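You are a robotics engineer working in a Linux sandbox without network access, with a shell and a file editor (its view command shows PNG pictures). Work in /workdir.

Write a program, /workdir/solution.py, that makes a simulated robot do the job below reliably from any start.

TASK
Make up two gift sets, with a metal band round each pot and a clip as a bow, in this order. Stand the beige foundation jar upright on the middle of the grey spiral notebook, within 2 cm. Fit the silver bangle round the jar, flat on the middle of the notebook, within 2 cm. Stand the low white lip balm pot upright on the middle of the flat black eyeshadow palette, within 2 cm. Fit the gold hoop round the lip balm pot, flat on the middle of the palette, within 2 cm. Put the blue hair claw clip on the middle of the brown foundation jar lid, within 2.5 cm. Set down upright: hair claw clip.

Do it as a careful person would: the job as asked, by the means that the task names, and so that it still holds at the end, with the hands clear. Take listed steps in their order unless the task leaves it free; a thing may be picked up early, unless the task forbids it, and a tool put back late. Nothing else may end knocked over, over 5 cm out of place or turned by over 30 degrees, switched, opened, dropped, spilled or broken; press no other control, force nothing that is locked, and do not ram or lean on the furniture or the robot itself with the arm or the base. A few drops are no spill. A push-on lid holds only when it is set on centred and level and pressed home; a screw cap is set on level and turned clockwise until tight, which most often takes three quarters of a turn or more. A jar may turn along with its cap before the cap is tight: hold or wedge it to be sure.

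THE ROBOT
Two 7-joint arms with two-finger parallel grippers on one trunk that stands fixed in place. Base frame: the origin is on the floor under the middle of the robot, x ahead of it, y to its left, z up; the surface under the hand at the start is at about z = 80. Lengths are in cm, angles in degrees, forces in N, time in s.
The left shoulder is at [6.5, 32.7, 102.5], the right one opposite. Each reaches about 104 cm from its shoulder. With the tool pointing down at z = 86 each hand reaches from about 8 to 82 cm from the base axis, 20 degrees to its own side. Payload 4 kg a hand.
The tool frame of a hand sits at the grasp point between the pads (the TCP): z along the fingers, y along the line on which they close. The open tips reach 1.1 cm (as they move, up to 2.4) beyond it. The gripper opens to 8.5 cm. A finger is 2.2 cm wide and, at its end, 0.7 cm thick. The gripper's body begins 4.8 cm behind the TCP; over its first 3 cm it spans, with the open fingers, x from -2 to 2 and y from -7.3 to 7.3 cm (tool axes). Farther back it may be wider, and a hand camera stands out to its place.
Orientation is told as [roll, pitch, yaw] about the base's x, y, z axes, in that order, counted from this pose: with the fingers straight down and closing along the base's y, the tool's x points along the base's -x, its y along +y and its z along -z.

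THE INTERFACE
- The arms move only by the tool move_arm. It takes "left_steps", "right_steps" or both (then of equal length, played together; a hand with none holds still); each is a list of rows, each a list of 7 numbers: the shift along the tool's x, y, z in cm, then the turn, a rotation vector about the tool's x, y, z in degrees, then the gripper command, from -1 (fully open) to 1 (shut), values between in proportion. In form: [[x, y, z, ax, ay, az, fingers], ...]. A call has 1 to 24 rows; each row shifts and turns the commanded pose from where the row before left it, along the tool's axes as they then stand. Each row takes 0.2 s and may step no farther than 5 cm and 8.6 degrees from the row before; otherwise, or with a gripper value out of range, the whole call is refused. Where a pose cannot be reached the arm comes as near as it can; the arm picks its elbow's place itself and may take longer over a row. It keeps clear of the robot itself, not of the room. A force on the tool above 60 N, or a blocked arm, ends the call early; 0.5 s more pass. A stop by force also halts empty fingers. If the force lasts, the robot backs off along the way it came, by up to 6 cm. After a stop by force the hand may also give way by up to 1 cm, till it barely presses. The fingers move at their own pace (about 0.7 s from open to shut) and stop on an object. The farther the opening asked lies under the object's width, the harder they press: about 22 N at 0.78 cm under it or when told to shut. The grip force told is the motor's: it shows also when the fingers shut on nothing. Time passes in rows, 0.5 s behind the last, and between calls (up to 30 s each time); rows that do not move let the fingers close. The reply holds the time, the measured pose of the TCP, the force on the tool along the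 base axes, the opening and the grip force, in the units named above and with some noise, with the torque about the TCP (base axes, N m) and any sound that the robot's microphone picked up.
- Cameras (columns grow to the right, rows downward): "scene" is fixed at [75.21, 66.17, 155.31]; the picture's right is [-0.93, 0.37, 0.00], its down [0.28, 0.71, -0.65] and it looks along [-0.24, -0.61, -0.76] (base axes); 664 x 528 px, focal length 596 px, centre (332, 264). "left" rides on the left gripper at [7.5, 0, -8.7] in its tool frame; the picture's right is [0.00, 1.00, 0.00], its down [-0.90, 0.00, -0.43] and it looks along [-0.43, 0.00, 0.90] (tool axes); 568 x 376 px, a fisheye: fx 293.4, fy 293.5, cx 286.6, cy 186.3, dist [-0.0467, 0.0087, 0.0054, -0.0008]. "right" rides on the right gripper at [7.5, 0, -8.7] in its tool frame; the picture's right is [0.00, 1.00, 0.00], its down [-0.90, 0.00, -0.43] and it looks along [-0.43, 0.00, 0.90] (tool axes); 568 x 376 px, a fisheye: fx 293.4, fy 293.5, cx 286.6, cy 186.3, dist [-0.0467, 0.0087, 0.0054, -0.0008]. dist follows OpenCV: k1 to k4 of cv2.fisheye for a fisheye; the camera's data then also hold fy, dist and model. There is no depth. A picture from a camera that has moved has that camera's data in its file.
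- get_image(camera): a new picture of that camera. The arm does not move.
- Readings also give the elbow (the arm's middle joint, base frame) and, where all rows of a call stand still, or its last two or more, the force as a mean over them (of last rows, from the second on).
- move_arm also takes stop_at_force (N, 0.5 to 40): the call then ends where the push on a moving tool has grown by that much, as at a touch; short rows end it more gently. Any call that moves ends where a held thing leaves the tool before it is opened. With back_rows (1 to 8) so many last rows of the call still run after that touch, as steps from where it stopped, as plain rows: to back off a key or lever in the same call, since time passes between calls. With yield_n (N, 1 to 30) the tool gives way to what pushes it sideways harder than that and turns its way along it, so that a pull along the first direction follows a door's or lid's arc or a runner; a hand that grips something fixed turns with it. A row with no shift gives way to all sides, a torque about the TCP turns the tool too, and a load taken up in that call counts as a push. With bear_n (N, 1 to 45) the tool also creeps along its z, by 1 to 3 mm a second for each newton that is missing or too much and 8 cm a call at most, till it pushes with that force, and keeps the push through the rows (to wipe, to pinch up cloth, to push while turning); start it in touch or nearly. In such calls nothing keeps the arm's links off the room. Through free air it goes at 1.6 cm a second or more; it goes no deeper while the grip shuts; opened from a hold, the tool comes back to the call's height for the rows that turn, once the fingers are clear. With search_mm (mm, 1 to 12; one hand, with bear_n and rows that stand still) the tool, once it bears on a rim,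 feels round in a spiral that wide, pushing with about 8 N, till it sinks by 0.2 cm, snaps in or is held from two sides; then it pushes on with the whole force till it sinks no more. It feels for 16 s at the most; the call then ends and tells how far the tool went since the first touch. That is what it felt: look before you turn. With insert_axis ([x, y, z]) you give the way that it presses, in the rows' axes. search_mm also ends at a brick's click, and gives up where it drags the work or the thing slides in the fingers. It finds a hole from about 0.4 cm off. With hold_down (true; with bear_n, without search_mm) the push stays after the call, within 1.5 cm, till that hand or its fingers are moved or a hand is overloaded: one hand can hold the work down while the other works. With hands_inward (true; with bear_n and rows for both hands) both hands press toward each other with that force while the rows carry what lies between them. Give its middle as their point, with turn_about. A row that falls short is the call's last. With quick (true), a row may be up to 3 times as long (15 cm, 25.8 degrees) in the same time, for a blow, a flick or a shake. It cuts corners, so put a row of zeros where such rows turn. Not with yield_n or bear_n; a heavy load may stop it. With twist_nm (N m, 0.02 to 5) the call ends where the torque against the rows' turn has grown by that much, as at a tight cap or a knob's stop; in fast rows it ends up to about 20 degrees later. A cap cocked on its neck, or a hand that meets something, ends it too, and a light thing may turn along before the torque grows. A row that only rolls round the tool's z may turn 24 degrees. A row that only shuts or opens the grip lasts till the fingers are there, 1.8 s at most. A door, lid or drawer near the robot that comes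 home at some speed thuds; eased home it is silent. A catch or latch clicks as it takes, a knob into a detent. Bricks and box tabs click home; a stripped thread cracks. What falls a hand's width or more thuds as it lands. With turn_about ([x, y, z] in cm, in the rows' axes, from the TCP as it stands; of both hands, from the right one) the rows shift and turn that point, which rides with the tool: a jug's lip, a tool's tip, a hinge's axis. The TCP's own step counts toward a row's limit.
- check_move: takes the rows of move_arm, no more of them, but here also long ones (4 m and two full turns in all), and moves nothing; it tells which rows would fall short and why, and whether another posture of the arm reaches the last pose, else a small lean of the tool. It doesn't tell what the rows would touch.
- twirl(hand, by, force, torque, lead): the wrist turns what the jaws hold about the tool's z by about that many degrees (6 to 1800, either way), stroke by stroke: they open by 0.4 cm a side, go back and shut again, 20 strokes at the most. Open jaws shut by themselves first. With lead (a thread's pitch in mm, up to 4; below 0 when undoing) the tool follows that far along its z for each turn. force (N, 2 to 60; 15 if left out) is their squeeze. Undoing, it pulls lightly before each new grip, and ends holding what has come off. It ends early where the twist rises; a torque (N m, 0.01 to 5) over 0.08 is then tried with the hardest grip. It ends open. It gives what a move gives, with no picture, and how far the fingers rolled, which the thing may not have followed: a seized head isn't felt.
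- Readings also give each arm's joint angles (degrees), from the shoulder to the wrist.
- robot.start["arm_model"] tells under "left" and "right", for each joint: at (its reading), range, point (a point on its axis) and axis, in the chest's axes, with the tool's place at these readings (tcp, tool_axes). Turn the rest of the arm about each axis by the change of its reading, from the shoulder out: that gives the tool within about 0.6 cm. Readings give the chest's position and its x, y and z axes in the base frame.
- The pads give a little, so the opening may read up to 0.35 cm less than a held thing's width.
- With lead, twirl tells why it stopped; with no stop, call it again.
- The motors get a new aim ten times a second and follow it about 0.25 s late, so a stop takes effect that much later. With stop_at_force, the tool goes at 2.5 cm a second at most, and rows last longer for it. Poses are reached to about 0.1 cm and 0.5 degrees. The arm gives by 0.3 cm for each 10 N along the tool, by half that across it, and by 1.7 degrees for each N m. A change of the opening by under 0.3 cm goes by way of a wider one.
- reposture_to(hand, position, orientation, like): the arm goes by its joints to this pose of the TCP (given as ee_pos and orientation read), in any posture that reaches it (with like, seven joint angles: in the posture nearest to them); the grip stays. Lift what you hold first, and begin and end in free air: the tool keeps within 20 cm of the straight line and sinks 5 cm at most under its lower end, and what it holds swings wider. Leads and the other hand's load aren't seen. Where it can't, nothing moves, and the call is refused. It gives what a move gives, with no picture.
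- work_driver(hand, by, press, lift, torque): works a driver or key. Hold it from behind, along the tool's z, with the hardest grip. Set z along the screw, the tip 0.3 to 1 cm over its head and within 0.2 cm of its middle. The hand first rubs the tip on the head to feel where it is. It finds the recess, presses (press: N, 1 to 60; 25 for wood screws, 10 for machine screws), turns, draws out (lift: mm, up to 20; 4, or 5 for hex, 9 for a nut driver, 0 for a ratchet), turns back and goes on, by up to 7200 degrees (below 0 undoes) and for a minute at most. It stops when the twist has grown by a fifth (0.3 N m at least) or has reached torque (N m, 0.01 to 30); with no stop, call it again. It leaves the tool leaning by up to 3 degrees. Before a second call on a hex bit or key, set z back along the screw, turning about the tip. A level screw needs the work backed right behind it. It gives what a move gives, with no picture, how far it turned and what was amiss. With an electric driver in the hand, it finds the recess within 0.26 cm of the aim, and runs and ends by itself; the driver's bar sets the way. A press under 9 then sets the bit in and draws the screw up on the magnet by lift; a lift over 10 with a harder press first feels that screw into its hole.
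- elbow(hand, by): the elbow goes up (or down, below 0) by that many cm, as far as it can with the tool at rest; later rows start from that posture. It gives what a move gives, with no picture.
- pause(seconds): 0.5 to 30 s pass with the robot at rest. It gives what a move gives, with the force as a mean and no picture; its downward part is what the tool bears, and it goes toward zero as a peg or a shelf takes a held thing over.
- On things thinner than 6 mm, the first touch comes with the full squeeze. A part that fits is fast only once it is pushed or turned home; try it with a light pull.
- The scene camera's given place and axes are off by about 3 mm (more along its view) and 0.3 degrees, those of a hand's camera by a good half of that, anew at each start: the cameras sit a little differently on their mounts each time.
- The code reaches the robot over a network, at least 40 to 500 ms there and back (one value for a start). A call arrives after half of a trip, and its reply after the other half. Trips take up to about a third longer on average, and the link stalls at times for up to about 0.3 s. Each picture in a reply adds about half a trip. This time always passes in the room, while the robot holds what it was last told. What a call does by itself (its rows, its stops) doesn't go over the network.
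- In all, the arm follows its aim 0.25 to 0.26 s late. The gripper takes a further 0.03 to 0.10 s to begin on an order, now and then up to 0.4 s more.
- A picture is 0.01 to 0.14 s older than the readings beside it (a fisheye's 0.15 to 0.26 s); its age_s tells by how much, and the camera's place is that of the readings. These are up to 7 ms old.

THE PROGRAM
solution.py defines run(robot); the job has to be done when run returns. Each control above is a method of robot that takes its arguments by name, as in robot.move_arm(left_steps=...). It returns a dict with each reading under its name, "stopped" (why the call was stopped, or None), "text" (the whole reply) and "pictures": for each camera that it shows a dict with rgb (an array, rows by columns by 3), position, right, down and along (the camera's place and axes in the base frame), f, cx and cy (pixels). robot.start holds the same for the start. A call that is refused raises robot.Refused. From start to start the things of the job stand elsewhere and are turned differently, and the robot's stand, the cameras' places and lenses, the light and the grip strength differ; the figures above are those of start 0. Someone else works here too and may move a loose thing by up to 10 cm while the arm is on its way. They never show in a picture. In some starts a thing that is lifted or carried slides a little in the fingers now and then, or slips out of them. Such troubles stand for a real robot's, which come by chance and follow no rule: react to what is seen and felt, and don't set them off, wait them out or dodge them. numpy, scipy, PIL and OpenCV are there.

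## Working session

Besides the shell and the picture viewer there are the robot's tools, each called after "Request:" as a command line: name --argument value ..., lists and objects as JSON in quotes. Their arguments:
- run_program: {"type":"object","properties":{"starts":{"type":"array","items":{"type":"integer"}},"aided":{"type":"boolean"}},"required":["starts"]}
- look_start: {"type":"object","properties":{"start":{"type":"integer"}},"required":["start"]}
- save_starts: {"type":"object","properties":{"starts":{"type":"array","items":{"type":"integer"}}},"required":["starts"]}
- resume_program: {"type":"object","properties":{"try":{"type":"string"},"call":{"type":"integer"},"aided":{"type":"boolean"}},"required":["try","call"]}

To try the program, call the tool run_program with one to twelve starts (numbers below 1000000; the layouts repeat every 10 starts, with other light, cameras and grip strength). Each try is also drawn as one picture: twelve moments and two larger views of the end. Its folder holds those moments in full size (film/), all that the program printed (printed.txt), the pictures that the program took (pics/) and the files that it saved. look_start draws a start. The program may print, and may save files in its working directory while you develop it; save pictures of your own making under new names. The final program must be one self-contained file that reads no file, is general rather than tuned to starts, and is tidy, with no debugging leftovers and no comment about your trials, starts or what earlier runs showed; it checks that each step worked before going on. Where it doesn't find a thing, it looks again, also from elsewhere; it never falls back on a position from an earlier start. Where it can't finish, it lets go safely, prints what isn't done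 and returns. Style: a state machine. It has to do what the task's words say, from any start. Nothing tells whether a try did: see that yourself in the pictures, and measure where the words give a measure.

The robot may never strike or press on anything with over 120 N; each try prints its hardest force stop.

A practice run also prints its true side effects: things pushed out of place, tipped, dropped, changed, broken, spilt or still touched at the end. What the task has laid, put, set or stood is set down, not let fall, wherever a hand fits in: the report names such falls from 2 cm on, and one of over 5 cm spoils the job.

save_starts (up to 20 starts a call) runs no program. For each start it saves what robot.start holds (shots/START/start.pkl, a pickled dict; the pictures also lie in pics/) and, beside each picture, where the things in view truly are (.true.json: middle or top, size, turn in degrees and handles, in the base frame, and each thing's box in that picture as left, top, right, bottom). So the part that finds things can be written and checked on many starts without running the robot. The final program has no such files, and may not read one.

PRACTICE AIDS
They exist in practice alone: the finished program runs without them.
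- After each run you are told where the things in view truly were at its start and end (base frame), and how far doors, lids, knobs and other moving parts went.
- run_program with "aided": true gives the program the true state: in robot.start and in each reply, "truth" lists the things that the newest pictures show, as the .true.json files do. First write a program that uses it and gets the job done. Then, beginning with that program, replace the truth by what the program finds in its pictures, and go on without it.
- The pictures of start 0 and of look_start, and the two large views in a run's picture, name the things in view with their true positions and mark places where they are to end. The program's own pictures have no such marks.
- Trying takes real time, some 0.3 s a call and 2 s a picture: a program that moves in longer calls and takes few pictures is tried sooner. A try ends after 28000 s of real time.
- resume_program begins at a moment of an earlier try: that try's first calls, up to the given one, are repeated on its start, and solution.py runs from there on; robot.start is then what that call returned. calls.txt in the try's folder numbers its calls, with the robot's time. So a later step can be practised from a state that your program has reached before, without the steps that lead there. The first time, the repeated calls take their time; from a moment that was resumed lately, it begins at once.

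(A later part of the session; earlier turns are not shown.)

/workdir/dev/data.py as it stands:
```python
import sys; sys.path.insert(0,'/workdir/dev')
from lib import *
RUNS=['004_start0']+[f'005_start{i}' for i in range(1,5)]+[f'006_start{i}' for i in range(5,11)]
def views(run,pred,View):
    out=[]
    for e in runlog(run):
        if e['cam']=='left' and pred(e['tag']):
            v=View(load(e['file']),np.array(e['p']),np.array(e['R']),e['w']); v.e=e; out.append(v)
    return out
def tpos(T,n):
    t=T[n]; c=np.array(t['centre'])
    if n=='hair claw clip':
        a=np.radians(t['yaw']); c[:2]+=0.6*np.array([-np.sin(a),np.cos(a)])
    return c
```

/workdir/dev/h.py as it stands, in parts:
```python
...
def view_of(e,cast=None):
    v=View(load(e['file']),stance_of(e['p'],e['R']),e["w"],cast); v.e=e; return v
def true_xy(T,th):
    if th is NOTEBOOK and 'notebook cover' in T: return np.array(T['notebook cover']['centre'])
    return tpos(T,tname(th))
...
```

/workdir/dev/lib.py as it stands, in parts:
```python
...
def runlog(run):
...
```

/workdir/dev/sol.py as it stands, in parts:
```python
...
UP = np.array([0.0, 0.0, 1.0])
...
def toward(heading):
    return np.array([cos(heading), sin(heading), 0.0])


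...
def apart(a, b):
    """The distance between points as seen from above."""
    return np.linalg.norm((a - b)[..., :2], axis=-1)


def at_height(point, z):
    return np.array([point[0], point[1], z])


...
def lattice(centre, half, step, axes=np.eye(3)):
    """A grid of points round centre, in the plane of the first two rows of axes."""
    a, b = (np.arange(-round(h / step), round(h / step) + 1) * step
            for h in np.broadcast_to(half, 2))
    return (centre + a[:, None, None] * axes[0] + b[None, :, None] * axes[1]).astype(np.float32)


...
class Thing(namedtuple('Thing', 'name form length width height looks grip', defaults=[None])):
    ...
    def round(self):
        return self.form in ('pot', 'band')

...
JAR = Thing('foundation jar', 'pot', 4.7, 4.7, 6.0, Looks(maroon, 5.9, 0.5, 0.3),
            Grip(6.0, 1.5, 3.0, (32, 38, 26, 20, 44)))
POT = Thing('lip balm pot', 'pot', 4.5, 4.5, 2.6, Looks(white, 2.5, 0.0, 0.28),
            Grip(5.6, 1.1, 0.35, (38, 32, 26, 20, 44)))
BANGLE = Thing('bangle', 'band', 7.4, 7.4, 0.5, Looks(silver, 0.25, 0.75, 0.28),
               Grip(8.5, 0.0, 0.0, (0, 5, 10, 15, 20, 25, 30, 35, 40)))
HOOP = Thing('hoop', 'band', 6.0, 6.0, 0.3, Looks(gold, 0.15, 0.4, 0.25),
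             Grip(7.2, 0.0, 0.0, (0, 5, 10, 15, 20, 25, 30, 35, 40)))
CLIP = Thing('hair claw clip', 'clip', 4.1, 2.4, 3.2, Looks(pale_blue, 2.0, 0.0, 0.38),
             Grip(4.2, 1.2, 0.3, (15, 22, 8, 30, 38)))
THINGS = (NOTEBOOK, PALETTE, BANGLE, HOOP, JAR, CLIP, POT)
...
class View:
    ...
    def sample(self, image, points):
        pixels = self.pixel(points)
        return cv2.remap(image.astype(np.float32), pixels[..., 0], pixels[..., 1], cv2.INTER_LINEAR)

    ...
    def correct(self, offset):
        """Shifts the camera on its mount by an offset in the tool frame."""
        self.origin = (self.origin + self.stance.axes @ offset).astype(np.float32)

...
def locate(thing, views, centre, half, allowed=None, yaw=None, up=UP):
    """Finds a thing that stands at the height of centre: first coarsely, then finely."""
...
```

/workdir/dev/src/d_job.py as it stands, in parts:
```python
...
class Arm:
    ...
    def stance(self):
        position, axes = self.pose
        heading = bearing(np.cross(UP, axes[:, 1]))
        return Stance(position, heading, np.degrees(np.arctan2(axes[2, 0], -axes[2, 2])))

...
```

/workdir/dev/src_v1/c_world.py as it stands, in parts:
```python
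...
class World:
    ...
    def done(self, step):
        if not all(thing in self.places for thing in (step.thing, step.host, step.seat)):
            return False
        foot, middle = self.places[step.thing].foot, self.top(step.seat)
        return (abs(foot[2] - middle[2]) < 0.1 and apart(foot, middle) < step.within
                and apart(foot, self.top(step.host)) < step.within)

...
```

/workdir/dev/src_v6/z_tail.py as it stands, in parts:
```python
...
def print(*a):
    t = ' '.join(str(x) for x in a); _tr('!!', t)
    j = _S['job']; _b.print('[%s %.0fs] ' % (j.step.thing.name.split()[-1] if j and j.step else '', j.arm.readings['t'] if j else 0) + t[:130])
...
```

```bash
cd /workdir/dev; cat > t27.py <<'EOF'
from h import *
def mkview(L,k):
    cast=np.median([view_of(L[i]).cast for i in (1,2,3,4)],0); v=view_of(L[k],cast); v.correct(np.array(L[k]['off'])); return v
if __name__=='__main__':
  rows=[]
  for r,th,c,ks in (('022_start102',POT,(75.1,25.7,80),(16,17,18,21)),('022_start107',BANGLE,(76.9,-2.6,80),(12,13,17,21))):
    L=runlog(r); c=np.array(c); ims=[]
    for k in ks:
        v=mkview(L,k); P=lattice(c+th.looks.face*UP,6,0.04); im=(v.sample(v.rgb,P)*255).astype(np.uint8).copy(); p=locate(th,[v],c,1.5)
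        for q,col in ((c,(0,255,0)),(p.foot,(255,0,0))):
            for a in range(0,360,20): i,j=(q+th.radius*toward(a)-c)[:2]/0.04+150; cv2.circle(im,(int(j),int(i)),1,col,-1)
        print(r,k,np.round(p.foot-c,2),'%.2f'%p.score); ims.append(im)
    rows.append(np.hstack(ims))
  Image.fromarray(np.vstack(rows)).save('/workdir/v/a.png')
EOF
python3 t27.py
```

```text
022_start102 16 [-0.95  0.    0.  ] 0.37
022_start102 17 [-0.95 -0.2   0.  ] 0.27
022_start102 18 [-0.25  0.4   0.  ] 0.44
022_start102 21 [0.   0.35 0.  ] 0.45
022_start107 12 [-0.25  0.4   0.  ] 0.47
022_start107 13 [-0.35  0.3   0.  ] 0.34
022_start107 17 [-0.05  0.    0.  ] 0.34
022_start107 21 [ 0.15 -0.2   0.  ] 0.33
```

View /workdir/v/a.png

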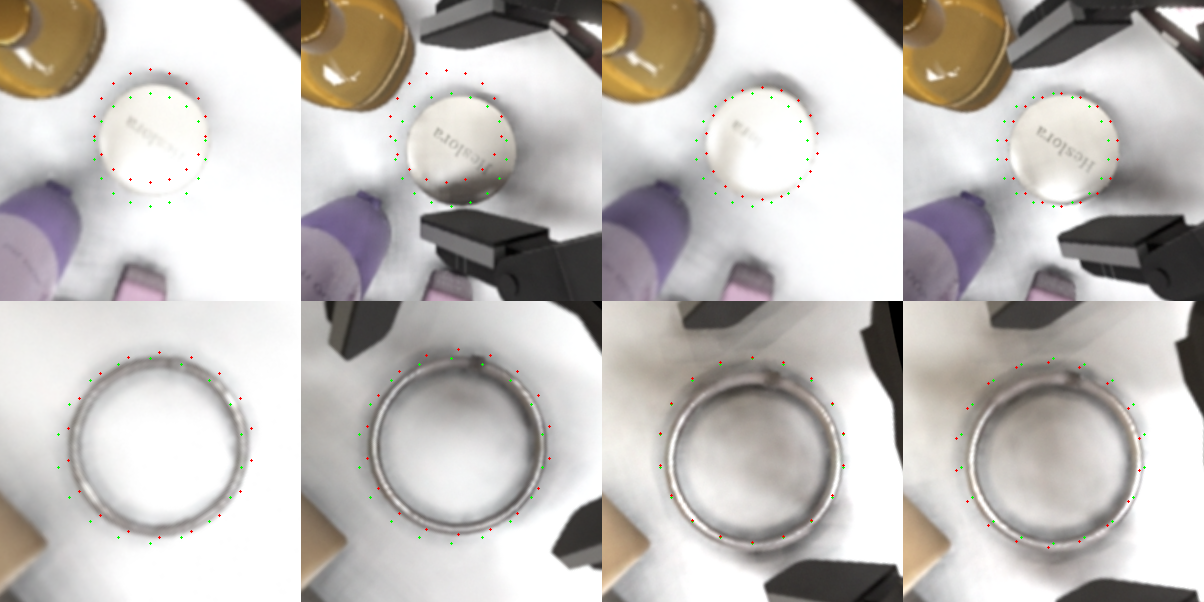

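```bash
cd /workdir/dev; cat > t28.py <<'EOF'
from t27 import *
from multiprocessing import Pool
import os,re
def start_truth(r):
    n=int(r.split('start')[1])%10; L=runlog(glob.glob('/workdir/runs/018_start8%d'%n)[0].split('/')[-1]); return L[7]['truth']
def one(r):
    L=runlog(r); T=start_truth(r); out=[]; done=set(); V=[view_of(L[i]) for i in range(5)]; cast=np.median([v.cast for v in V],0)
    for k,e in enumerate(L):
        w=e['tag'].split(' ',1)
        if w[0] not in('find','approach') or e['tag'] in done: continue
        done.add(e['tag']); th=[t for t in THINGS if t.name==w[1]][0]
        if th is CLIP: continue
        c=at_height(true_xy(T,th),80); v=view_of(e,cast); v.correct(np.array(e['off']))
        res=[]
        for s in (0.94,0.96,0.98,1,1.02,1.04):
            p=locate(th._replace(width=th.width*s),[v],c,0.6); res.append((p.score,s,p))
        sc,s,p=max(res,key=lambda x:x[0]); q=locate(th,[v],c,1.5); h=v.stance.heading
        if sc<0.2: continue
        out.append((r,w[0],th.name,k,sc,s,(p.foot-c)@toward(h),(p.foot-c)@toward(h+90),q.score,apart(q.foot,p.foot),np.linalg.norm(v.origin-c),*e['off']))
    return out
if __name__=='__main__':
    R=[os.path.basename(d) for p in sys.argv[1:] for d in sorted(glob.glob('/workdir/runs/%s*'%p))]
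    A=sum(Pool(2).map(one,R),[]); pickle.dump(A,open('/tmp/t28.pkl','wb')); np.set_printoptions(precision=2,suppress=True,linewidth=150)
    for tag in('find','approach'):
        for th in (JAR,POT,BANGLE,HOOP):
            B=np.array([a[4:] for a in A if a[1]==tag and a[2]==th.name]); print(tag,th.name[-6:],len(B),'score',np.percentile(B[:,0],(0,10,50)),'nominal',np.percentile(B[:,4],(0,10,50)),'size',np.percentile(B[:,1],(10,50,90)),'ahead',np.percentile(B[:,2],(0,10,50,90,100)),'side',np.percentile(B[:,3],(0,50,100)),'off>0.3:',(B[:,5]>0.3).sum())
    for r in R:
        B=[a for a in A if a[0]==r and a[1]=='approach']; print(r,np.array(B[0][-3:]),' '.join('%s %.2f %+.2f %+.2f|'%(a[2][-4:],a[5],a[6],a[7]) for a in B))
EOF
python3 t28.py 016 018 022
```

```text
find on jar 30 score [0.39 0.4  0.41] nominal [0.33 0.39 0.41] size [0.98 1.   1.02] ahead [-0.46 -0.46 -0.21 -0.07  0.1 ] side [-0.11  0.05  0.19] off>0.3: 0
find lm pot 29 score [0.26 0.39 0.55] nominal [0.19 0.31 0.43] size [0.94 0.94 0.96] ahead [-0.52 -0.47 -0.25 -0.14  0.05] side [-0.2   0.    0.14] off>0.3: 7
find bangle 30 score [0.55 0.7  0.75] nominal [0.36 0.43 0.52] size [0.98 0.98 0.98] ahead [-0.54 -0.43 -0.16 -0.    0.2 ] side [-0.07  0.08  0.23] off>0.3: 0
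find hoop 30 score [0.69 0.74 0.76] nominal [0.41 0.47 0.56] size [0.96 0.98 0.98] ahead [-0.45 -0.4  -0.17 -0.02  0.09] side [-0.12  0.07  0.28] off>0.3: 0
approach on jar 30 score [0.7  0.73 0.76] nominal [0.44 0.6  0.71] size [0.98 0.98 1.  ] ahead [-0.4  -0.36 -0.2  -0.02  0.06] side [-0.14  0.03  0.18] off>0.3: 0
approach lm pot 30 score [0.31 0.42 0.61] nominal [0.27 0.33 0.47] size [0.94 0.96 0.98] ahead [-0.46 -0.44 -0.2   0.04  0.3 ] side [-0.7  -0.01  0.22] off>0.3: 5
approach bangle 29 score [0.37 0.38 0.42] nominal [0.28 0.32 0.37] size [0.94 0.96 1.  ] ahead [-0.43 -0.4  -0.11  0.13  0.43] side [-0.17  0.04  0.27] off>0.3: 4
approach hoop 25 score [0.65 0.66 0.7 ] nominal [0.41 0.42 0.48] size [0.96 0.98 0.98] ahead [-0.37 -0.34 -0.16  0.01  0.07] side [-0.09  0.05  0.25] off>0.3: 0
016_start60 [-0.25  0.14 -0.19]  jar 1.00 -0.24 +0.05| ngle 1.00 -0.35 +0.10|  pot 0.96 -0.25 +0.02| hoop 0.98 -0.30 +0.10|
016_start61 [-0.2  -0.21 -0.16]  jar 0.96 -0.10 +0.18| ngle 0.94 -0.11 +0.27|  pot 0.94 -0.18 +0.22| hoop 0.96 -0.12 +0.22|
016_start62 [-0.2  -0.12 -0.15]  jar 1.00 -0.33 +0.12| ngle 1.00 -0.37 +0.08|  pot 0.96 -0.44 +0.09|
016_start63 [-0.15 -0.05 -0.11]  jar 1.00 -0.40 +0.14| ngle 1.00 -0.40 +0.26|  pot 0.96 -0.44 +0.09| hoop 0.98 -0.37 +0.25|
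016_start64 [-0.18 -0.13 -0.14]  jar 0.98 -0.31 +0.08| ngle 0.98 -0.43 +0.01|  pot 0.96 -0.45 +0.04| hoop 0.98 -0.35 +0.09|
016_start65 [0.28 0.12 0.21]  jar 1.02 +0.06 -0.14| ngle 0.94 +0.43 -0.13|  pot 0.98 +0.04 -0.15| hoop 1.00 +0.07 -0.01|
016_start66 [-0.07 -0.06 -0.06]  jar 0.98 -0.13 +0.05| ngle 0.98 -0.09 -0.04|  pot 0.94 -0.15 +0.01| hoop 0.96 -0.08 +0.06|
016_start67 [-0.2  -0.11 -0.15]  jar 1.00 -0.18 +0.04| ngle 0.94 +0.04 +0.03|  pot 0.98 -0.15 +0.03| hoop 0.98 -0.06 +0.04|
016_start68 [-0.21 -0.17 -0.17]  jar 0.98 -0.02 +0.05| ngle 0.94 +0.12 +0.17|  pot 0.94 -0.05 +0.05|
016_start69 [-0.39  0.07 -0.3 ]  jar 0.98 -0.34 +0.01| ngle 0.98 -0.36 -0.06|  pot 0.94 -0.36 -0.12| hoop 0.96 -0.32 -0.00|
018_start80 [-0.21 -0.01 -0.16]  jar 0.98 -0.27 -0.01| ngle 0.98 -0.22 +0.03|  pot 0.96 -0.20 -0.05|
018_start81 [-0.16 -0.02 -0.12]  jar 1.00 -0.06 +0.04| ngle 0.94 +0.06 +0.08|  pot 0.96 -0.15 +0.03| hoop 0.98 -0.06 +0.04|
018_start82 [-0.26  0.01 -0.2 ]  jar 0.98 -0.40 +0.03| ngle 0.98 -0.39 +0.01|  pot 0.94 -0.46 -0.02| hoop 0.96 -0.33 +0.03|
018_start83 [-0.26 -0.04 -0.2 ]  jar 0.98 -0.22 +0.01| ngle 0.98 -0.13 +0.05|  pot 0.94 -0.20 +0.02| hoop 0.98 -0.16 +0.08|
018_start84 [-0.32  0.07 -0.25]  jar 0.96 -0.36 -0.06| ngle 0.96 -0.39 -0.17|  pot 0.94 -0.31 -0.12| hoop 0.96 -0.37 -0.09|
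018_start85 [-0.16 -0.09 -0.12]  jar 0.98 -0.00 +0.00| ngle 0.96 +0.01 +0.05|  pot 0.94 +0.10 -0.05| hoop 0.96 +0.02 +0.07|
018_start86 [-0.26  0.   -0.2 ]  jar 1.00 -0.15 +0.09| ngle 0.94 +0.09 +0.04|  pot 0.96 -0.20 +0.02| hoop 0.98 -0.12 +0.09|
018_start87 [-0.27 -0.07 -0.21]  jar 1.00 -0.06 +0.04| ngle 0.98 -0.11 +0.00|  pot 0.96 -0.15 +0.03| hoop 0.98 -0.01 +0.05|
018_start88 [-0.17 -0.15 -0.13]  jar 1.00 -0.22 +0.01| ngle 0.94 -0.03 +0.25|  pot 0.98 -0.08 -0.14| hoop 0.98 -0.22 +0.06|
018_start89 [-0.23  0.11 -0.17]  jar 1.00 -0.16 -0.02| ngle 0.98 -0.15 -0.03|  pot 0.94 +0.15 -0.70|
022_start100 [-0.23 -0.1  -0.18]  jar 1.00 -0.09 -0.04| ngle 0.94 +0.19 +0.07|  pot 0.98 -0.05 +0.00| hoop 0.98 -0.06 +0.03|
022_start101 [-0.24  0.17 -0.18]  jar 0.98 -0.06 +0.04| ngle 0.94 +0.10 +0.04|  pot 0.96 -0.10 +0.02| hoop 0.96 +0.00 +0.00|
022_start102 [-0.29  0.01 -0.23]  jar 0.98 -0.36 +0.06| ngle 0.98 -0.41 +0.01|  pot 0.94 -0.30 -0.55|
022_start103 [-0.29  0.13 -0.23]  jar 0.98 -0.34 +0.01|  pot 0.94 -0.31 -0.12| hoop 0.96 -0.25 +0.03|
022_start104 [-0.24  0.13 -0.18]  jar 0.98 -0.29 +0.03| ngle 0.96 -0.36 -0.02|  pot 0.96 -0.35 -0.05| hoop 0.96 -0.29 +0.05|
022_start105 [-0.18  0.04 -0.14]  jar 1.00 -0.18 +0.03| ngle 1.00 -0.12 +0.14|  pot 0.96 -0.15 -0.04| hoop 0.98 -0.19 +0.11|
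022_start106 [-0.23  0.02 -0.18]  jar 1.00 -0.13 +0.05| ngle 0.94 +0.18 +0.08|  pot 0.96 -0.19 +0.07| hoop 0.98 -0.12 +0.09|
022_start107 [-0.17 -0.02 -0.13]  jar 0.98 -0.27 +0.01| ngle 0.98 -0.39 -0.02|  pot 0.94 -0.38 -0.14| hoop 0.98 -0.26 +0.05|
022_start108 [-0.31  0.06 -0.24]  jar 1.00 -0.22 +0.01| ngle 0.94 -0.01 +0.05|  pot 0.98 -0.20 -0.05| hoop 0.98 -0.22 +0.11|
022_start109 [-0.12  0.03 -0.09]  jar 0.98 +0.02 +0.07| ngle 0.96 +0.06 +0.04|  pot 0.94 +0.30 -0.20| hoop 0.96 +0.04 +0.03|
```

```bash
cd /workdir/dev; ls; diff -r src src_v6 && echo same; wc -l src/*.py; cat build.sh
```

```text
aided2.py
base.py
build.sh
crop.py
data.py
drops.py
e20.py
e21.py
e22.py
e23.py
e24.py
e25.py
e26.py
e27.py
e28.py
e29.py
e30.py
e31.py
e32.py
e33.py
e34.py
e35.py
ed.py
exp1_body.py
exp2_body.py
exp3_body.py
h.py
head.py
lib.py
mont.py
p1.py
p2.py
p3.py
pics.py
plan1.py
plan2.py
plan3.py
qs.py
sol.py
src
src_v1
src_v2
src_v3
src_v4
src_v5
src_v6
t1.py
t10.py
t11.py
t12.py
t13.py
t14.py
t15.py
t16.py
t17.py
t18.py
t19.py
t2.py
t20.py
t21.py
t22.py
t23.py
t24.py
t25.py
t26.py
t27.py
t28.py
t3.py
t4.py
t5.py
t6.py
t7.py
t8.py
t9.py
t_cal.py
t_clasp.py
t_glob.py
t_loc.py
t_map.py
tr.sh
unused.py
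same
  274 src/a_base.py
  275 src/b_see.py
  482 src/c_world.py
  591 src/d_job.py
   36 src/z_drop.py
   65 src/z_tail.py
 1723 total
#!/bin/bash
# build.sh [dev|final|drop PLANFILE]  -> /workdir/solution.py ; always refreshes dev/sol.py (no tail)
cd /workdir/dev
cat src/a_base.py src/b_see.py src/c_world.py src/d_job.py > sol.py
if [ "$1" = dev ]; then cat sol.py src/z_tail.py > ../solution.py; elif [ "$1" = final ]; then cp sol.py ../solution.py
elif [ "$1" = drop ]; then cat sol.py src/z_tail.py src/z_drop.py $2 > ../solution.py; fi
```

```bash
cd /workdir/dev; cat src/a_base.py
```

```text
"""Makes up two gift sets: each a pot on a flat base with a metal band round it, and a clip.

The left arm does the work. Its hand camera finds the table, maps what stands on it and finds
the things of the job. A state machine then takes each step through finding, gripping, carrying,
putting and checking. Lengths are in cm, angles in degrees, places in the robot's base frame.
"""
import copy
import itertools
from collections import Counter, namedtuple
from contextlib import suppress
from enum import Enum, auto

import cv2
import numpy as np
from scipy import ndimage, sparse
from scipy.spatial.transform import Rotation

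UP = np.array([0.0, 0.0, 1.0])
TABLE = 80.0


# ---------------------------------------------------------------------------- geometry

def ramp(x, low, high):
    """0 at low, 1 at high, straight in between and flat beyond."""
    return np.clip((x - low) / (high - low), 0, 1)


def sin(angle):
    return np.sin(np.radians(angle))


def cos(angle):
    return np.cos(np.radians(angle))


def toward(heading):
    return np.array([cos(heading), sin(heading), 0.0])


def bearing(vector):
    return np.degrees(np.arctan2(vector[..., 1], vector[..., 0]))


def apart(a, b):
    """The distance between points as seen from above."""
    return np.linalg.norm((a - b)[..., :2], axis=-1)


def at_height(point, z):
    return np.array([point[0], point[1], z])


def tipped_axes(up):
    """The room's axes, as rows, after the shortest turn that takes its z to up."""
    x, y, z = np.moveaxis(up, -1, 0)
    rows = [[1 - x * x / (1 + z), -x * y / (1 + z), -x],
            [-x * y / (1 + z), 1 - y * y / (1 + z), -y], [x, y, z]]
    return np.moveaxis(np.array(rows), (0, 1), (-2, -1))


def lattice(centre, half, step, axes=np.eye(3)):
    """A grid of points round centre, in the plane of the first two rows of axes."""
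    a, b = (np.arange(-round(h / step), round(h / step) + 1) * step
            for h in np.broadcast_to(half, 2))
    return (centre + a[:, None, None] * axes[0] + b[None, :, None] * axes[1]).astype(np.float32)


def box_points(box, step):
    """Points on the faces of a box (x0, x1, y0, y1, z0, z1)."""
    low, high = np.array(box[::2]), np.array(box[1::2])
    lines = [np.linspace(a, b, int(np.ceil((b - a) / step)) + 1) for a, b in zip(low, high)]
    points = np.stack(np.meshgrid(*lines, indexing='ij'), -1).reshape(-1, 3)
    return points[((points == low) | (points == high)).any(1)]


# ---------------------------------------------------------------------------- the things
# A colour is told from a pixel's lightness and its red and blue excess over green.

def maroon(light, red, blue):
    return (ramp(red, 0.08, 0.25) * ramp(light, 0.65, 0.45) * ramp(blue, -0.25, -0.1)
            * ramp(blue - 0.4 * red, 0.08, 0.0))


def white(light, red, blue):
    return ramp(light, 0.4, 0.7) * ramp(np.hypot(red, blue), 0.14, 0.07)


def pale_blue(light, red, blue):
    bluer_than_ground = ramp(blue - max(np.median(blue), 0), 0.04, 0.1)
    return (bluer_than_ground * ramp(blue, 0.06, 0.13) * ramp(red - 0.1 * blue, 0.03, -0.01)
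            * ramp(red, -0.14, -0.09) * ramp(light, 0.12, 0.25))


def slate(light, red, blue):
    return (ramp(blue - red, 0.01, 0.045) * ramp(blue - red, 0.25, 0.17) * ramp(red, 0.04, 0.01)
            * ramp(light, 0.25, 0.35) * ramp(light, 0.92, 0.82))


def black(light, red, blue):
    return ramp(light, 0.5, 0.28) * ramp(np.hypot(red, blue), 0.25, 0.12)


def gold(light, red, blue):
    return ramp(red - blue, 0.06, 0.25) * ramp(blue, -0.02, -0.08)


def silver(light, red, blue):
    return ramp(np.hypot(red, blue), 0.14, 0.07) * ramp(light, 0.97, 0.85)


# face: the height of the outline that is seen; blind: the share of an outline's score that does
# not hang on colour (for glare); sure: the least score of a sighting; rim: what sticks out round
# the outline.
Looks = namedtuple('Looks', 'colour face blind sure rim', defaults=[0.0])
# opening: of the fingers before the grip; depth: of the grip behind the fingertips;
# gap: between the fingertips and what the thing stands on; tilts: of the hand, best first.
Grip = namedtuple('Grip', 'opening depth gap tilts')


class Thing(namedtuple('Thing', 'name form length width height looks grip', defaults=[None])):
    """A thing of the job. Its place is the middle of its foot; its length lies along its yaw."""

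    @property
    def round(self):
        return self.form in ('pot', 'band')

    @property
    def radius(self):
        return self.width / 2 if self.round else np.hypot(self.length, self.width) / 2

    def outside(self, offsets, yaw):
        """How far points, given from the middle, lie outside the outline."""
        x, y = offsets[..., 0], offsets[..., 1]
        if self.round:
            return np.hypot(x, y) - self.radius
        return np.maximum(abs(x * cos(yaw) + y * sin(yaw)) - self.length / 2,
                          abs(y * cos(yaw) - x * sin(yaw)) - self.width / 2)

    def hull(self, yaw):
        """Points round the foot and the top, given from the middle of the foot."""
        rays = np.array([toward(angle) for angle in range(0, 360, 10)])
        if self.round:
            foot = rays * self.radius
        else:
            scale = np.maximum(abs(rays @ toward(yaw)) / self.length,
                               abs(rays @ toward(yaw + 90)) / self.width)
            foot = rays / (2 * scale[:, None])
        return np.vstack([foot, foot + self.height * UP])


NOTEBOOK = Thing('spiral notebook', 'mat', 22.2, 17.1, 1.1, Looks(slate, 1.1, 0.2, 0.3, 1.1))
PALETTE = Thing('eyeshadow palette', 'mat', 11.0, 7.0, 1.5, Looks(black, 1.4, 0.2, 0.22, 0.2))
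JAR = Thing('foundation jar', 'pot', 4.7, 4.7, 6.0, Looks(maroon, 5.9, 0.5, 0.3),
            Grip(6.0, 1.5, 3.0, (32, 38, 26, 20, 44)))
POT = Thing('lip balm pot', 'pot', 4.5, 4.5, 2.6, Looks(white, 2.5, 0.0, 0.28),
            Grip(5.6, 1.1, 0.35, (38, 32, 26, 20, 44)))
BANGLE = Thing('bangle', 'band', 7.4, 7.4, 0.5, Looks(silver, 0.25, 0.75, 0.28),
               Grip(8.5, 0.0, 0.0, (0, 5, 10, 15, 20, 25, 30, 35, 40)))
HOOP = Thing('hoop', 'band', 6.0, 6.0, 0.3, Looks(gold, 0.15, 0.4, 0.25),
             Grip(7.2, 0.0, 0.0, (0, 5, 10, 15, 20, 25, 30, 35, 40)))
CLIP = Thing('hair claw clip', 'clip', 4.1, 2.4, 3.2, Looks(pale_blue, 2.0, 0.0, 0.38),
             Grip(4.2, 1.2, 0.3, (15, 22, 8, 30, 38)))
THINGS = (NOTEBOOK, PALETTE, BANGLE, HOOP, JAR, CLIP, POT)

# host: what the thing goes on or round; seat: what it rests on; within: of the seat's middle.
Step = namedtuple('Step', 'thing host seat within words')
STEPS = (Step(JAR, NOTEBOOK, NOTEBOOK, 1.4, 'stand the foundation jar on the notebook'),
         Step(BANGLE, JAR, NOTEBOOK, 1.7, 'fit the bangle round the jar'),
         Step(POT, PALETTE, PALETTE, 1.4, 'stand the lip balm pot on the palette'),
         Step(HOOP, POT, PALETTE, 1.7, 'fit the hoop round the lip balm pot'),
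         Step(CLIP, JAR, JAR, 1.5, 'put the hair claw clip on the lid of the jar'))


class Place(namedtuple('Place', 'foot yaw score up', defaults=[0.0, 0.0, UP])):
    """Where a thing is, how well it was seen there, and which way its top faces."""

    @property
    def leans(self):
        return self.up[2] < cos(7)

    @property
    def downhill(self):
        return toward(bearing(self.up))

    def pitch(self, heading):
        """By how much the thing's side toward a heading is raised."""
        return np.degrees(np.arctan2(-self.up @ toward(heading), self.up[2]))

    def hull(self, thing):
        return self.foot + thing.hull(self.yaw) @ tipped_axes(self.up)


# ---------------------------------------------------------------------------- the hand

SHOULDER = np.array([6.5, 32.7, 102.5])
UPPER_ARM, FOREARM, WRIST_TO_TCP = 42.1, 31.4, 31.0
FARTHEST = 92
WIDEST, NARROW = 8.5, 0.5
CAMERA = np.array([7.5, 0.0, -8.7])
PALM = (-1.9, 1.9, -2.6, 2.6, -9.0, -4.8)
BULK = ((-3.8, 3.8, -3.8, 3.8, -14.0, -8.5), (-4.5, 4.5, -4.5, 4.5, -36.0, -14.0),
        (-5.4, -3.2, -1.5, 1.5, -12.2, -8.5), (3.7, 9.8, -1.3, 1.3, -11.8, -8.4),
        (3.7, 8.0, -4.5, 4.5, -16.5, -13.7))


def tip_depth(opening):
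    """How far the fingertips reach beyond the TCP; they swing forward as they shut."""
    return np.sqrt(5.75 ** 2 - (opening / 2 - 0.55) ** 2) - 3.32


def finger_boxes(opening):
    y, z = opening / 2, tip_depth(opening)
    one = [(-1.1, 1.1, y, y + 0.85, z - 1.9, z),
           (-1.1, 1.1, y, y + 1.3, z - 3.8, z - 1.9),
           (-1.9, 1.9, y + 0.4, y + 3.1, z - 5.6, z - 3.8),
           (-1.9, 1.9, 0.5 * y + 1.0, max(y + 3.1, 6.3), -9.0, z - 5.6)]
    return one + [(x0, x1, -y1, -y0, z0, z1) for x0, x1, y0, y1, z0, z1 in one] + [PALM]


def hand_points(opening):
    """Points all over the hand, its camera and the wrist, in the tool frame."""
    return np.vstack([box_points(box, 0.6) for box in finger_boxes(opening)]
                     + [box_points(box, 1.1) for box in BULK])


class Stance(namedtuple('Stance', 'position heading tilt')):
    """A pose of the hand: the fingers point down, tilted toward the heading, camera in front."""

    @property
    def axes(self):
        ahead = toward(self.heading)
        x = cos(self.tilt) * ahead + sin(self.tilt) * UP
        z = sin(self.tilt) * ahead - cos(self.tilt) * UP
        return np.column_stack([x, np.cross(z, x), z])

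    @classmethod
    def bringing(cls, offset, point, heading, tilt):
        """The stance that brings a point of the tool frame to a point of the room."""
        return cls(point - cls(None, heading, tilt).axes @ offset, heading, tilt)

    def moved(self, by):
        return self._replace(position=self.position + by)

    def backed(self, back, up):
        return self.moved(up * UP - back * toward(self.heading))

    def placed(self, points):
        return self.position + points @ self.axes.T

    def posture(self):
        """With the elbow up: the wrist's distance from the shoulder, the upper arm's lean from the
        upright, the wrist's bend, and the hand's heading from the arm's."""
        line = self.position - WRIST_TO_TCP * self.axes[:, 2] - SHOULDER
        span = np.linalg.norm(line, axis=-1)
        rise = np.degrees(np.arcsin(line[..., 2] / span))
        at_shoulder, at_wrist = (
            np.degrees(np.arccos(np.clip((a * a + span ** 2 - b * b) / (2 * a * span), -1, 1)))
            for a, b in ((UPPER_ARM, FOREARM), (FOREARM, UPPER_ARM)))
        slope, turn = rise - at_wrist, self.heading - bearing(line)
        bend = np.degrees(np.arccos(cos(slope) * cos(turn) * sin(self.tilt)
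                                    - sin(slope) * cos(self.tilt)))
        return span, 90 - rise - at_shoulder, bend, turn

    def strain(self):
        """A cost for being near the end of the reach or of the wrist's range."""
        span, _, bend, turn = self.posture()
        return (ramp(span, 68, 71.5) + 20 * np.maximum(span - 71.5, 0) + 20 * ramp(span, 31, 26)
                + ramp(bend, 25, 5) + 20 * ramp(bend, 100, 115) + 20 * ramp(abs(turn), 120, 160))

    def unease(self):
        """A cost for being near postures in which the shoulder or the wrist may flip over."""
        _, lean, bend, turn = self.posture()
        return 2 * ramp(lean, 20, 0) + 2 * ramp(bend, 30, 10) + 2 * ramp(abs(turn), 50, 110)
```

```bash
cd /workdir/dev; cat src/b_see.py
```

```text
# ---------------------------------------------------------------------------- seeing

def blur(image, sigma):
    return cv2.GaussianBlur(image, (0, 0), sigma)


def shades(rgb):
    light = rgb.mean(-1)
    red, blue = ((rgb[..., k] - rgb[..., 1]) / (light + 0.03) for k in (0, 2))
    return light, red, blue


def colour_cast(pixels, level):
    """The camera's tint, from the bright and nearly grey pixels of a picture of the table."""
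    light = pixels.mean(1)
    plain = (pixels.max(1) < 0.98) & (light > 0.8 * level) & (np.ptp(pixels, 1) < 0.15 * light)
    return np.median(pixels[plain] / light[plain, None], 0) if plain.sum() > 1000 else np.ones(3)


class View:
    """A white-balanced picture of the hand camera; `clear` marks what nothing known hides."""

    def __init__(self, picture, stance, opening, cast):
        self.stance, self.opening = stance, opening
        self.origin = np.array(picture['position'], np.float32)
        self.axes = np.array([picture[key] for key in ('right', 'down', 'along')], np.float32)
        self.focal = np.array([picture['f'], picture['fy']], np.float32)
        self.centre = np.array([picture['cx'], picture['cy']], np.float32)
        self.distortion = [float(k) for k in picture['dist']]
        rgb = np.asarray(picture['rgb'], np.float32) / 255
        rows, columns = np.indices(rgb.shape[:2])
        self.clear = np.hypot(columns - self.centre[0], rows - self.centre[1]) < self.focal[0]
        fingers = [stance.placed(box_points(box, 1.0)) for box in finger_boxes(opening)]
        self.clear = self.without(fingers).clear
        pixels = rgb[self.clear]
        level = np.percentile(pixels.mean(1), 90)
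        self.cast = colour_cast(pixels, level) if cast is None else cast
        balanced = np.minimum(rgb / (self.cast * level), 1).astype(np.float32)
        self.rgb = np.where(rgb > 0.98, balanced.max(-1, keepdims=True), balanced)

    def pixel(self, points):
        rays = (np.asarray(points, np.float32) - self.origin) @ self.axes.T
        off_axis = np.hypot(rays[..., 0], rays[..., 1]) + 1e-6
        angle = np.minimum(np.arctan2(off_axis, rays[..., 2]), 1.5)
        square, (k1, k2, k3, k4) = angle * angle, self.distortion
        bent = angle * (1 + square * (k1 + square * (k2 + square * (k3 + square * k4))))
        return self.centre + self.focal * rays[..., :2] * (bent / off_axis)[..., None]

    def sample(self, image, points):
        pixels = self.pixel(points)
        return cv2.remap(image.astype(np.float32), pixels[..., 0], pixels[..., 1], cv2.INTER_LINEAR)

    def without(self, shapes):
        """This view with convex shapes, each given by points, masked out."""
        hidden = np.zeros(self.clear.shape, np.uint8)
        for shape in shapes:
            outline = cv2.convexHull(np.round(self.pixel(shape)).astype(np.int32))
            cv2.fillConvexPoly(hidden, outline, 1)
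        view = copy.copy(self)
        view.clear = self.clear & (cv2.dilate(hidden, np.ones((7, 7), np.uint8)) == 0)
        return view

    def correct(self, offset):
        """Shifts the camera on its mount by an offset in the tool frame."""
        self.origin = (self.origin + self.stance.axes @ offset).astype(np.float32)

    def bare_table(self, strict=False):
        """The pixels of large, even, white patches; if strict, of the largest alone."""
        light, red, blue = shades(blur(self.rgb, 0.8))
        dimmest, steepest = (0.68, 0.012) if strict else (0.62, 0.03)
        mask = (self.clear & (light > dimmest) & (np.hypot(red, blue) < 0.06)
                & (np.hypot(*np.gradient(light)) < steepest))
        labels, _ = ndimage.label(ndimage.binary_opening(mask, np.ones((3, 3))))
        areas = np.bincount(labels.ravel())
        areas[0] = 0
        return (areas >= max(300, areas.max() if strict else 0))[labels]


def camera_offset(views):
    """How the camera sits off its given place, from where it shows the fingers' edges."""
    across_sight = np.array([[0.79, 0, 0.61], [0, 1, 0]])
    offsets = lattice(np.zeros(3), 0.5, 0.02, across_sight).reshape(-1, 1, 3)
    contrast = 0
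    for view in views:
        y, z = view.opening / 2, tip_depth(view.opening)
        edges = []
        for side in (1, -1):
            edges += [(x, side * y, z, 0, -side, 0) for x in np.linspace(-0.9, 0.6, 6)]
            edges += [(-1.1, side * y, z - d, 0, -side, 0) for d in np.linspace(0.4, 2.5, 4)]
            edges += [(1.1, side * (y + d), z - 0.2, 1, 0, 0) for d in np.linspace(0.2, 0.6, 6)]
        points, outward = np.hsplit(np.array(edges), 2)
        beside, finger = (view.sample(view.rgb.mean(-1), view.stance.placed(points + d - offsets))
                          for d in (0.05 * outward, -0.05 * outward))
        contrast = contrast + np.maximum(beside - finger, 0).mean(1)
    weights = np.maximum(contrast - 0.93 * contrast.max(), 0)
    return weights @ offsets[:, 0] / weights.sum()


def edge_directions(image, sigma, spread):
    """Cosine and sine of twice the direction across the edges, fading where there are none."""
    gx, gy = np.gradient(blur(image, sigma), axis=(0, 1))
    straight, slanted, energy = (blur(product.sum(-1), spread) for product in
                                 (gx * gx - gy * gy, 2 * gx * gy, gx * gx + gy * gy))
    size = 2 * round(2.5 * max(sigma, spread)) + 1
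    energy = cv2.dilate(energy, np.ones((size, size))) + 3 * (0.008 / sigma) ** 2
    return straight / energy, slanted / energy


def evidence(views, points, step, colour):
    """What views show on a lattice: two fields of edge direction, the colour, and what is seen."""
    total = np.zeros(points.shape[:2] + (4,), np.float32)
    for view in views:
        distance = np.linalg.norm(points - view.origin, axis=-1)
        clear = (view.sample(view.clear, points) > 0.99).astype(np.float32)
        weight = cv2.erode(clear, np.ones((3, 3))) * (30 / distance) ** 2
        if not weight.any():
            continue
        grain = float(np.median(distance[weight > 0]) / view.focal[0])
        image = view.sample(blur(view.rgb, max(0.5, 0.4 * step / grain)), points)
        directions = edge_directions(image, max(grain / step, 0.7), 0.7)
        fields = (*directions, colour(*shades(image)), clear)
        total += np.dstack(fields) * weight[..., None]
    return [total[..., k] / (total[..., 3] + 1e-6) for k in range(4)]


def match(thing, fields, step, yaw):
    """For each point of a lattice, how well the evidence fits the thing with its middle there."""
    straight, slanted, colour, seen = fields
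    distance = thing.outside(lattice(np.zeros(3), thing.radius + 1.3, step), yaw)
    nx, ny = np.gradient(distance / step)

    def line(at):
        return np.exp(-0.5 * ((distance - at) / (0.6 * step)) ** 2)

    def total(field, kernel):
        return cv2.filter2D(field, -1, kernel.astype(np.float32), borderType=cv2.BORDER_CONSTANT)

    def count(kernel):
        return np.maximum(total(seen, kernel), 0.4 * kernel.sum())

    if thing.form == 'band':
        wire = thing.height
        rim = line(0.04) + line(-wire - 0.04)
        inner, outer = line(-wire / 2), line(0.5) + line(-wire - 0.5)
    else:
        rim, inner, outer = line(0), distance < 0, (distance > 0.2) & (distance < 1.2)
    inside, outside = (total(colour, kernel) / count(kernel) for kernel in (inner, outer))
    if thing.form == 'clip':
        return inside - outside
    edge = total(straight, rim * (nx * nx - ny * ny)) + total(slanted, rim * 2 * nx * ny)
    edge, blind = edge / count(rim), thing.looks.blind
    if thing.form == 'band':
        return edge * (blind + (1 - blind) * ramp(inside - outside, 0, 0.5))
    return edge * (blind + (1 - blind) * inside) + 0.2 * (inside - outside)


def best_match(thing, views, centre, half, step, yaws, allowed=None, axes=np.eye(3)):
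    """The place, within half of centre in the plane of axes, at which the thing fits best."""
    border = int((thing.radius + 1.3) / step)
    feet = lattice(centre, half + border * step, step, axes)
    valid = np.pad(np.ones(np.array(feet.shape[:2]) - 2 * border, bool), border)
    if allowed:
        valid &= allowed(feet)
    best = Place(centre, yaws[0], -1.0)
    if not valid.any():
        return best
    crop = tuple(slice(span.start - border, span.stop + border)
                 for span in ndimage.find_objects(valid.astype(int))[0])
    feet, valid = feet[crop], valid[crop]
    face = (thing.looks.face * axes[2]).astype(np.float32)
    fields = evidence(views, feet + face, step, thing.looks.colour)
    for yaw in yaws:
        scores = np.where(valid, match(thing, fields, step, yaw), -1)
        peak = np.unravel_index(scores.argmax(), scores.shape)
        if scores[peak] > best.score:
            best = Place(feet[peak].astype(float), yaw, float(scores[peak]))
    return best


def locate(thing, views, centre, half, allowed=None, yaw=None, up=UP):
    """Finds a thing that stands at the height of centre: first coarsely, then finely."""
    coarse, fine, turn = {'mat': (0.5, 0.15, 5), 'clip': (0.3, 0.06, 15)}.get(thing.form,
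                                                                             (0.15, 0.05, 0))
    if thing.round:
        yaws, nudges = [yaw or 0], np.zeros(1)
    else:
        yaws = np.arange(0, 180, turn) if yaw is None else yaw + turn * np.arange(-2, 3)
        nudges = turn * np.linspace(-0.8, 0.8, 9)
    axes = tipped_axes(up)
    place = best_match(thing, views, centre, half, coarse, yaws, allowed, axes)
    if place.score > 0:
        yaws = place.yaw + nudges
        place = best_match(thing, views, place.foot, 2 * coarse, fine, yaws, axes=axes)
    return place._replace(up=up)


def rims(thing, poses, z, level, count):
    """Points on circles round a round thing, at a level above its foot, for poses that may lean.

    poses: rows of x and y of the foot and x and y of the direction that the top faces.
    z: the height of the thing's lowest point.
    """
    wire = thing.height / 2 if thing.form == 'band' else 0
    lean = np.minimum(np.hypot(poses[:, 2], poses[:, 3]), 0.99)
    up = np.column_stack([poses[:, 2:], np.sqrt(1 - lean ** 2)])
    feet = np.column_stack([poses[:, :2], z + (thing.radius - wire) * lean + wire * (1 - up[:, 2])])
    rays = np.array([toward(angle) for angle in np.arange(count) * 360 / count])
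    circle = (thing.radius - wire) * rays + level * UP
    return (feet[:, None] + circle @ tipped_axes(up)).astype(np.float32)


def normals(points):
    """The directions that circles face, from points on them."""
    quarter = points.shape[-2] // 4
    a, b, c, d = np.moveaxis(points[..., ::quarter, :], -2, 0)
    up = np.cross(a - c, b - d)
    return up / np.linalg.norm(up, axis=-1, keepdims=True)


def fit_rim(thing, views, solids, poses, z):
    """Refines guesses at the pose of a round thing that may lean; gives the best place."""
    if not poses:
        return Place(np.zeros(3))
    colour, face, blind = thing.looks[:3]
    poses, sights = np.array(poses), []
    for view in views:
        spread = 0.27 * view.focal[0] / np.linalg.norm(view.origin - [*poses[0, :2], z])
        cover = np.max([~view.without([hull]).clear * hull[:, 2].max() for hull in solids]
                       + [~view.clear * 2 * TABLE], 0)
        tint = ramp(cv2.dilate(colour(*shades(view.rgb)), np.ones((3, 3))), 0, 0.6)
        edges = [field * (blind + (1 - blind) * tint)
                 for field in edge_directions(view.rgb, 1.0, spread)]
        sights.append(np.dstack([*edges, view.clear, cover]))

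    def score(points):
        agreement = seen = 0
        for view, sight in zip(views, sights):
            straight, slanted, clear, cover = np.moveaxis(view.sample(sight, points), -1, 0)
            pixels, rays = view.pixel(points), view.origin - points.mean(1)
            twice = 2 * bearing(np.roll(pixels, 1, 1) - np.roll(pixels, -1, 1))
            # Seen edge-on, a circle would fit any straight line.
            facing = abs((normals(points) * rays).sum(1)) / np.linalg.norm(rays, axis=1)
            clear = clear * (points[..., 2] > cover) * ramp(facing, 0.1, 0.4)[:, None]
            agreement += ((straight * cos(twice) - slanted * sin(twice)) * clear).mean(1)
            seen += clear.mean(1)
        return agreement / np.maximum(seen, 0.5 * len(views))

    chance = np.random.default_rng(0)
    for spread in (0.3, 0.2, 0.12, 0.07, 0.04, 0.0):
        parts = np.array_split(poses, len(poses) // 20000 + 1)
        scores = np.concatenate([score(rims(thing, part, z, face, 32)) for part in parts])
        best = poses[np.argsort(-scores)[:100]]
        jitter = chance.normal(0, spread, (3000, 4)) * (1, 1, 0.3, 0.3)
        poses = np.vstack([best, np.resize(best, jitter.shape) + jitter])
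    points = rims(thing, best[:1], z, face, 4)[0].astype(float)
    up = normals(points)
    place = Place(points.mean(0) - face * up, 0.0, scores.max(), up)
    return place if place.leans else Place(at_height(points.mean(0), z), 0.0, place.score)


def clasp_direction(band, views, foot):
    """The direction from a band's middle to the one spot where its wire looks different."""
    rays = np.array([toward(angle) for angle in range(0, 360, 2)])
    radii = band.radius - band.height / 2 + np.linspace(-1, 1, 15) * (band.height / 2 + 0.15)
    points = foot + band.looks.face * UP + rays[:, None] * radii[:, None]
    oddness = 0
    for view in views:
        strip = view.sample(view.rgb, points)
        before, after = (strip - np.roll(strip, shift, 0) for shift in (6, -6))
        odd = np.maximum(np.minimum(before, after), 0) - np.minimum(np.maximum(before, after), 0)
        clear = ndimage.minimum_filter1d(view.sample(view.clear, points).min(1), 13, mode='wrap')
        oddness = oddness + ndimage.uniform_filter1d(odd.mean((1, 2)), 3, mode='wrap') * clear
    return 2.0 * np.argmax(oddness)
```

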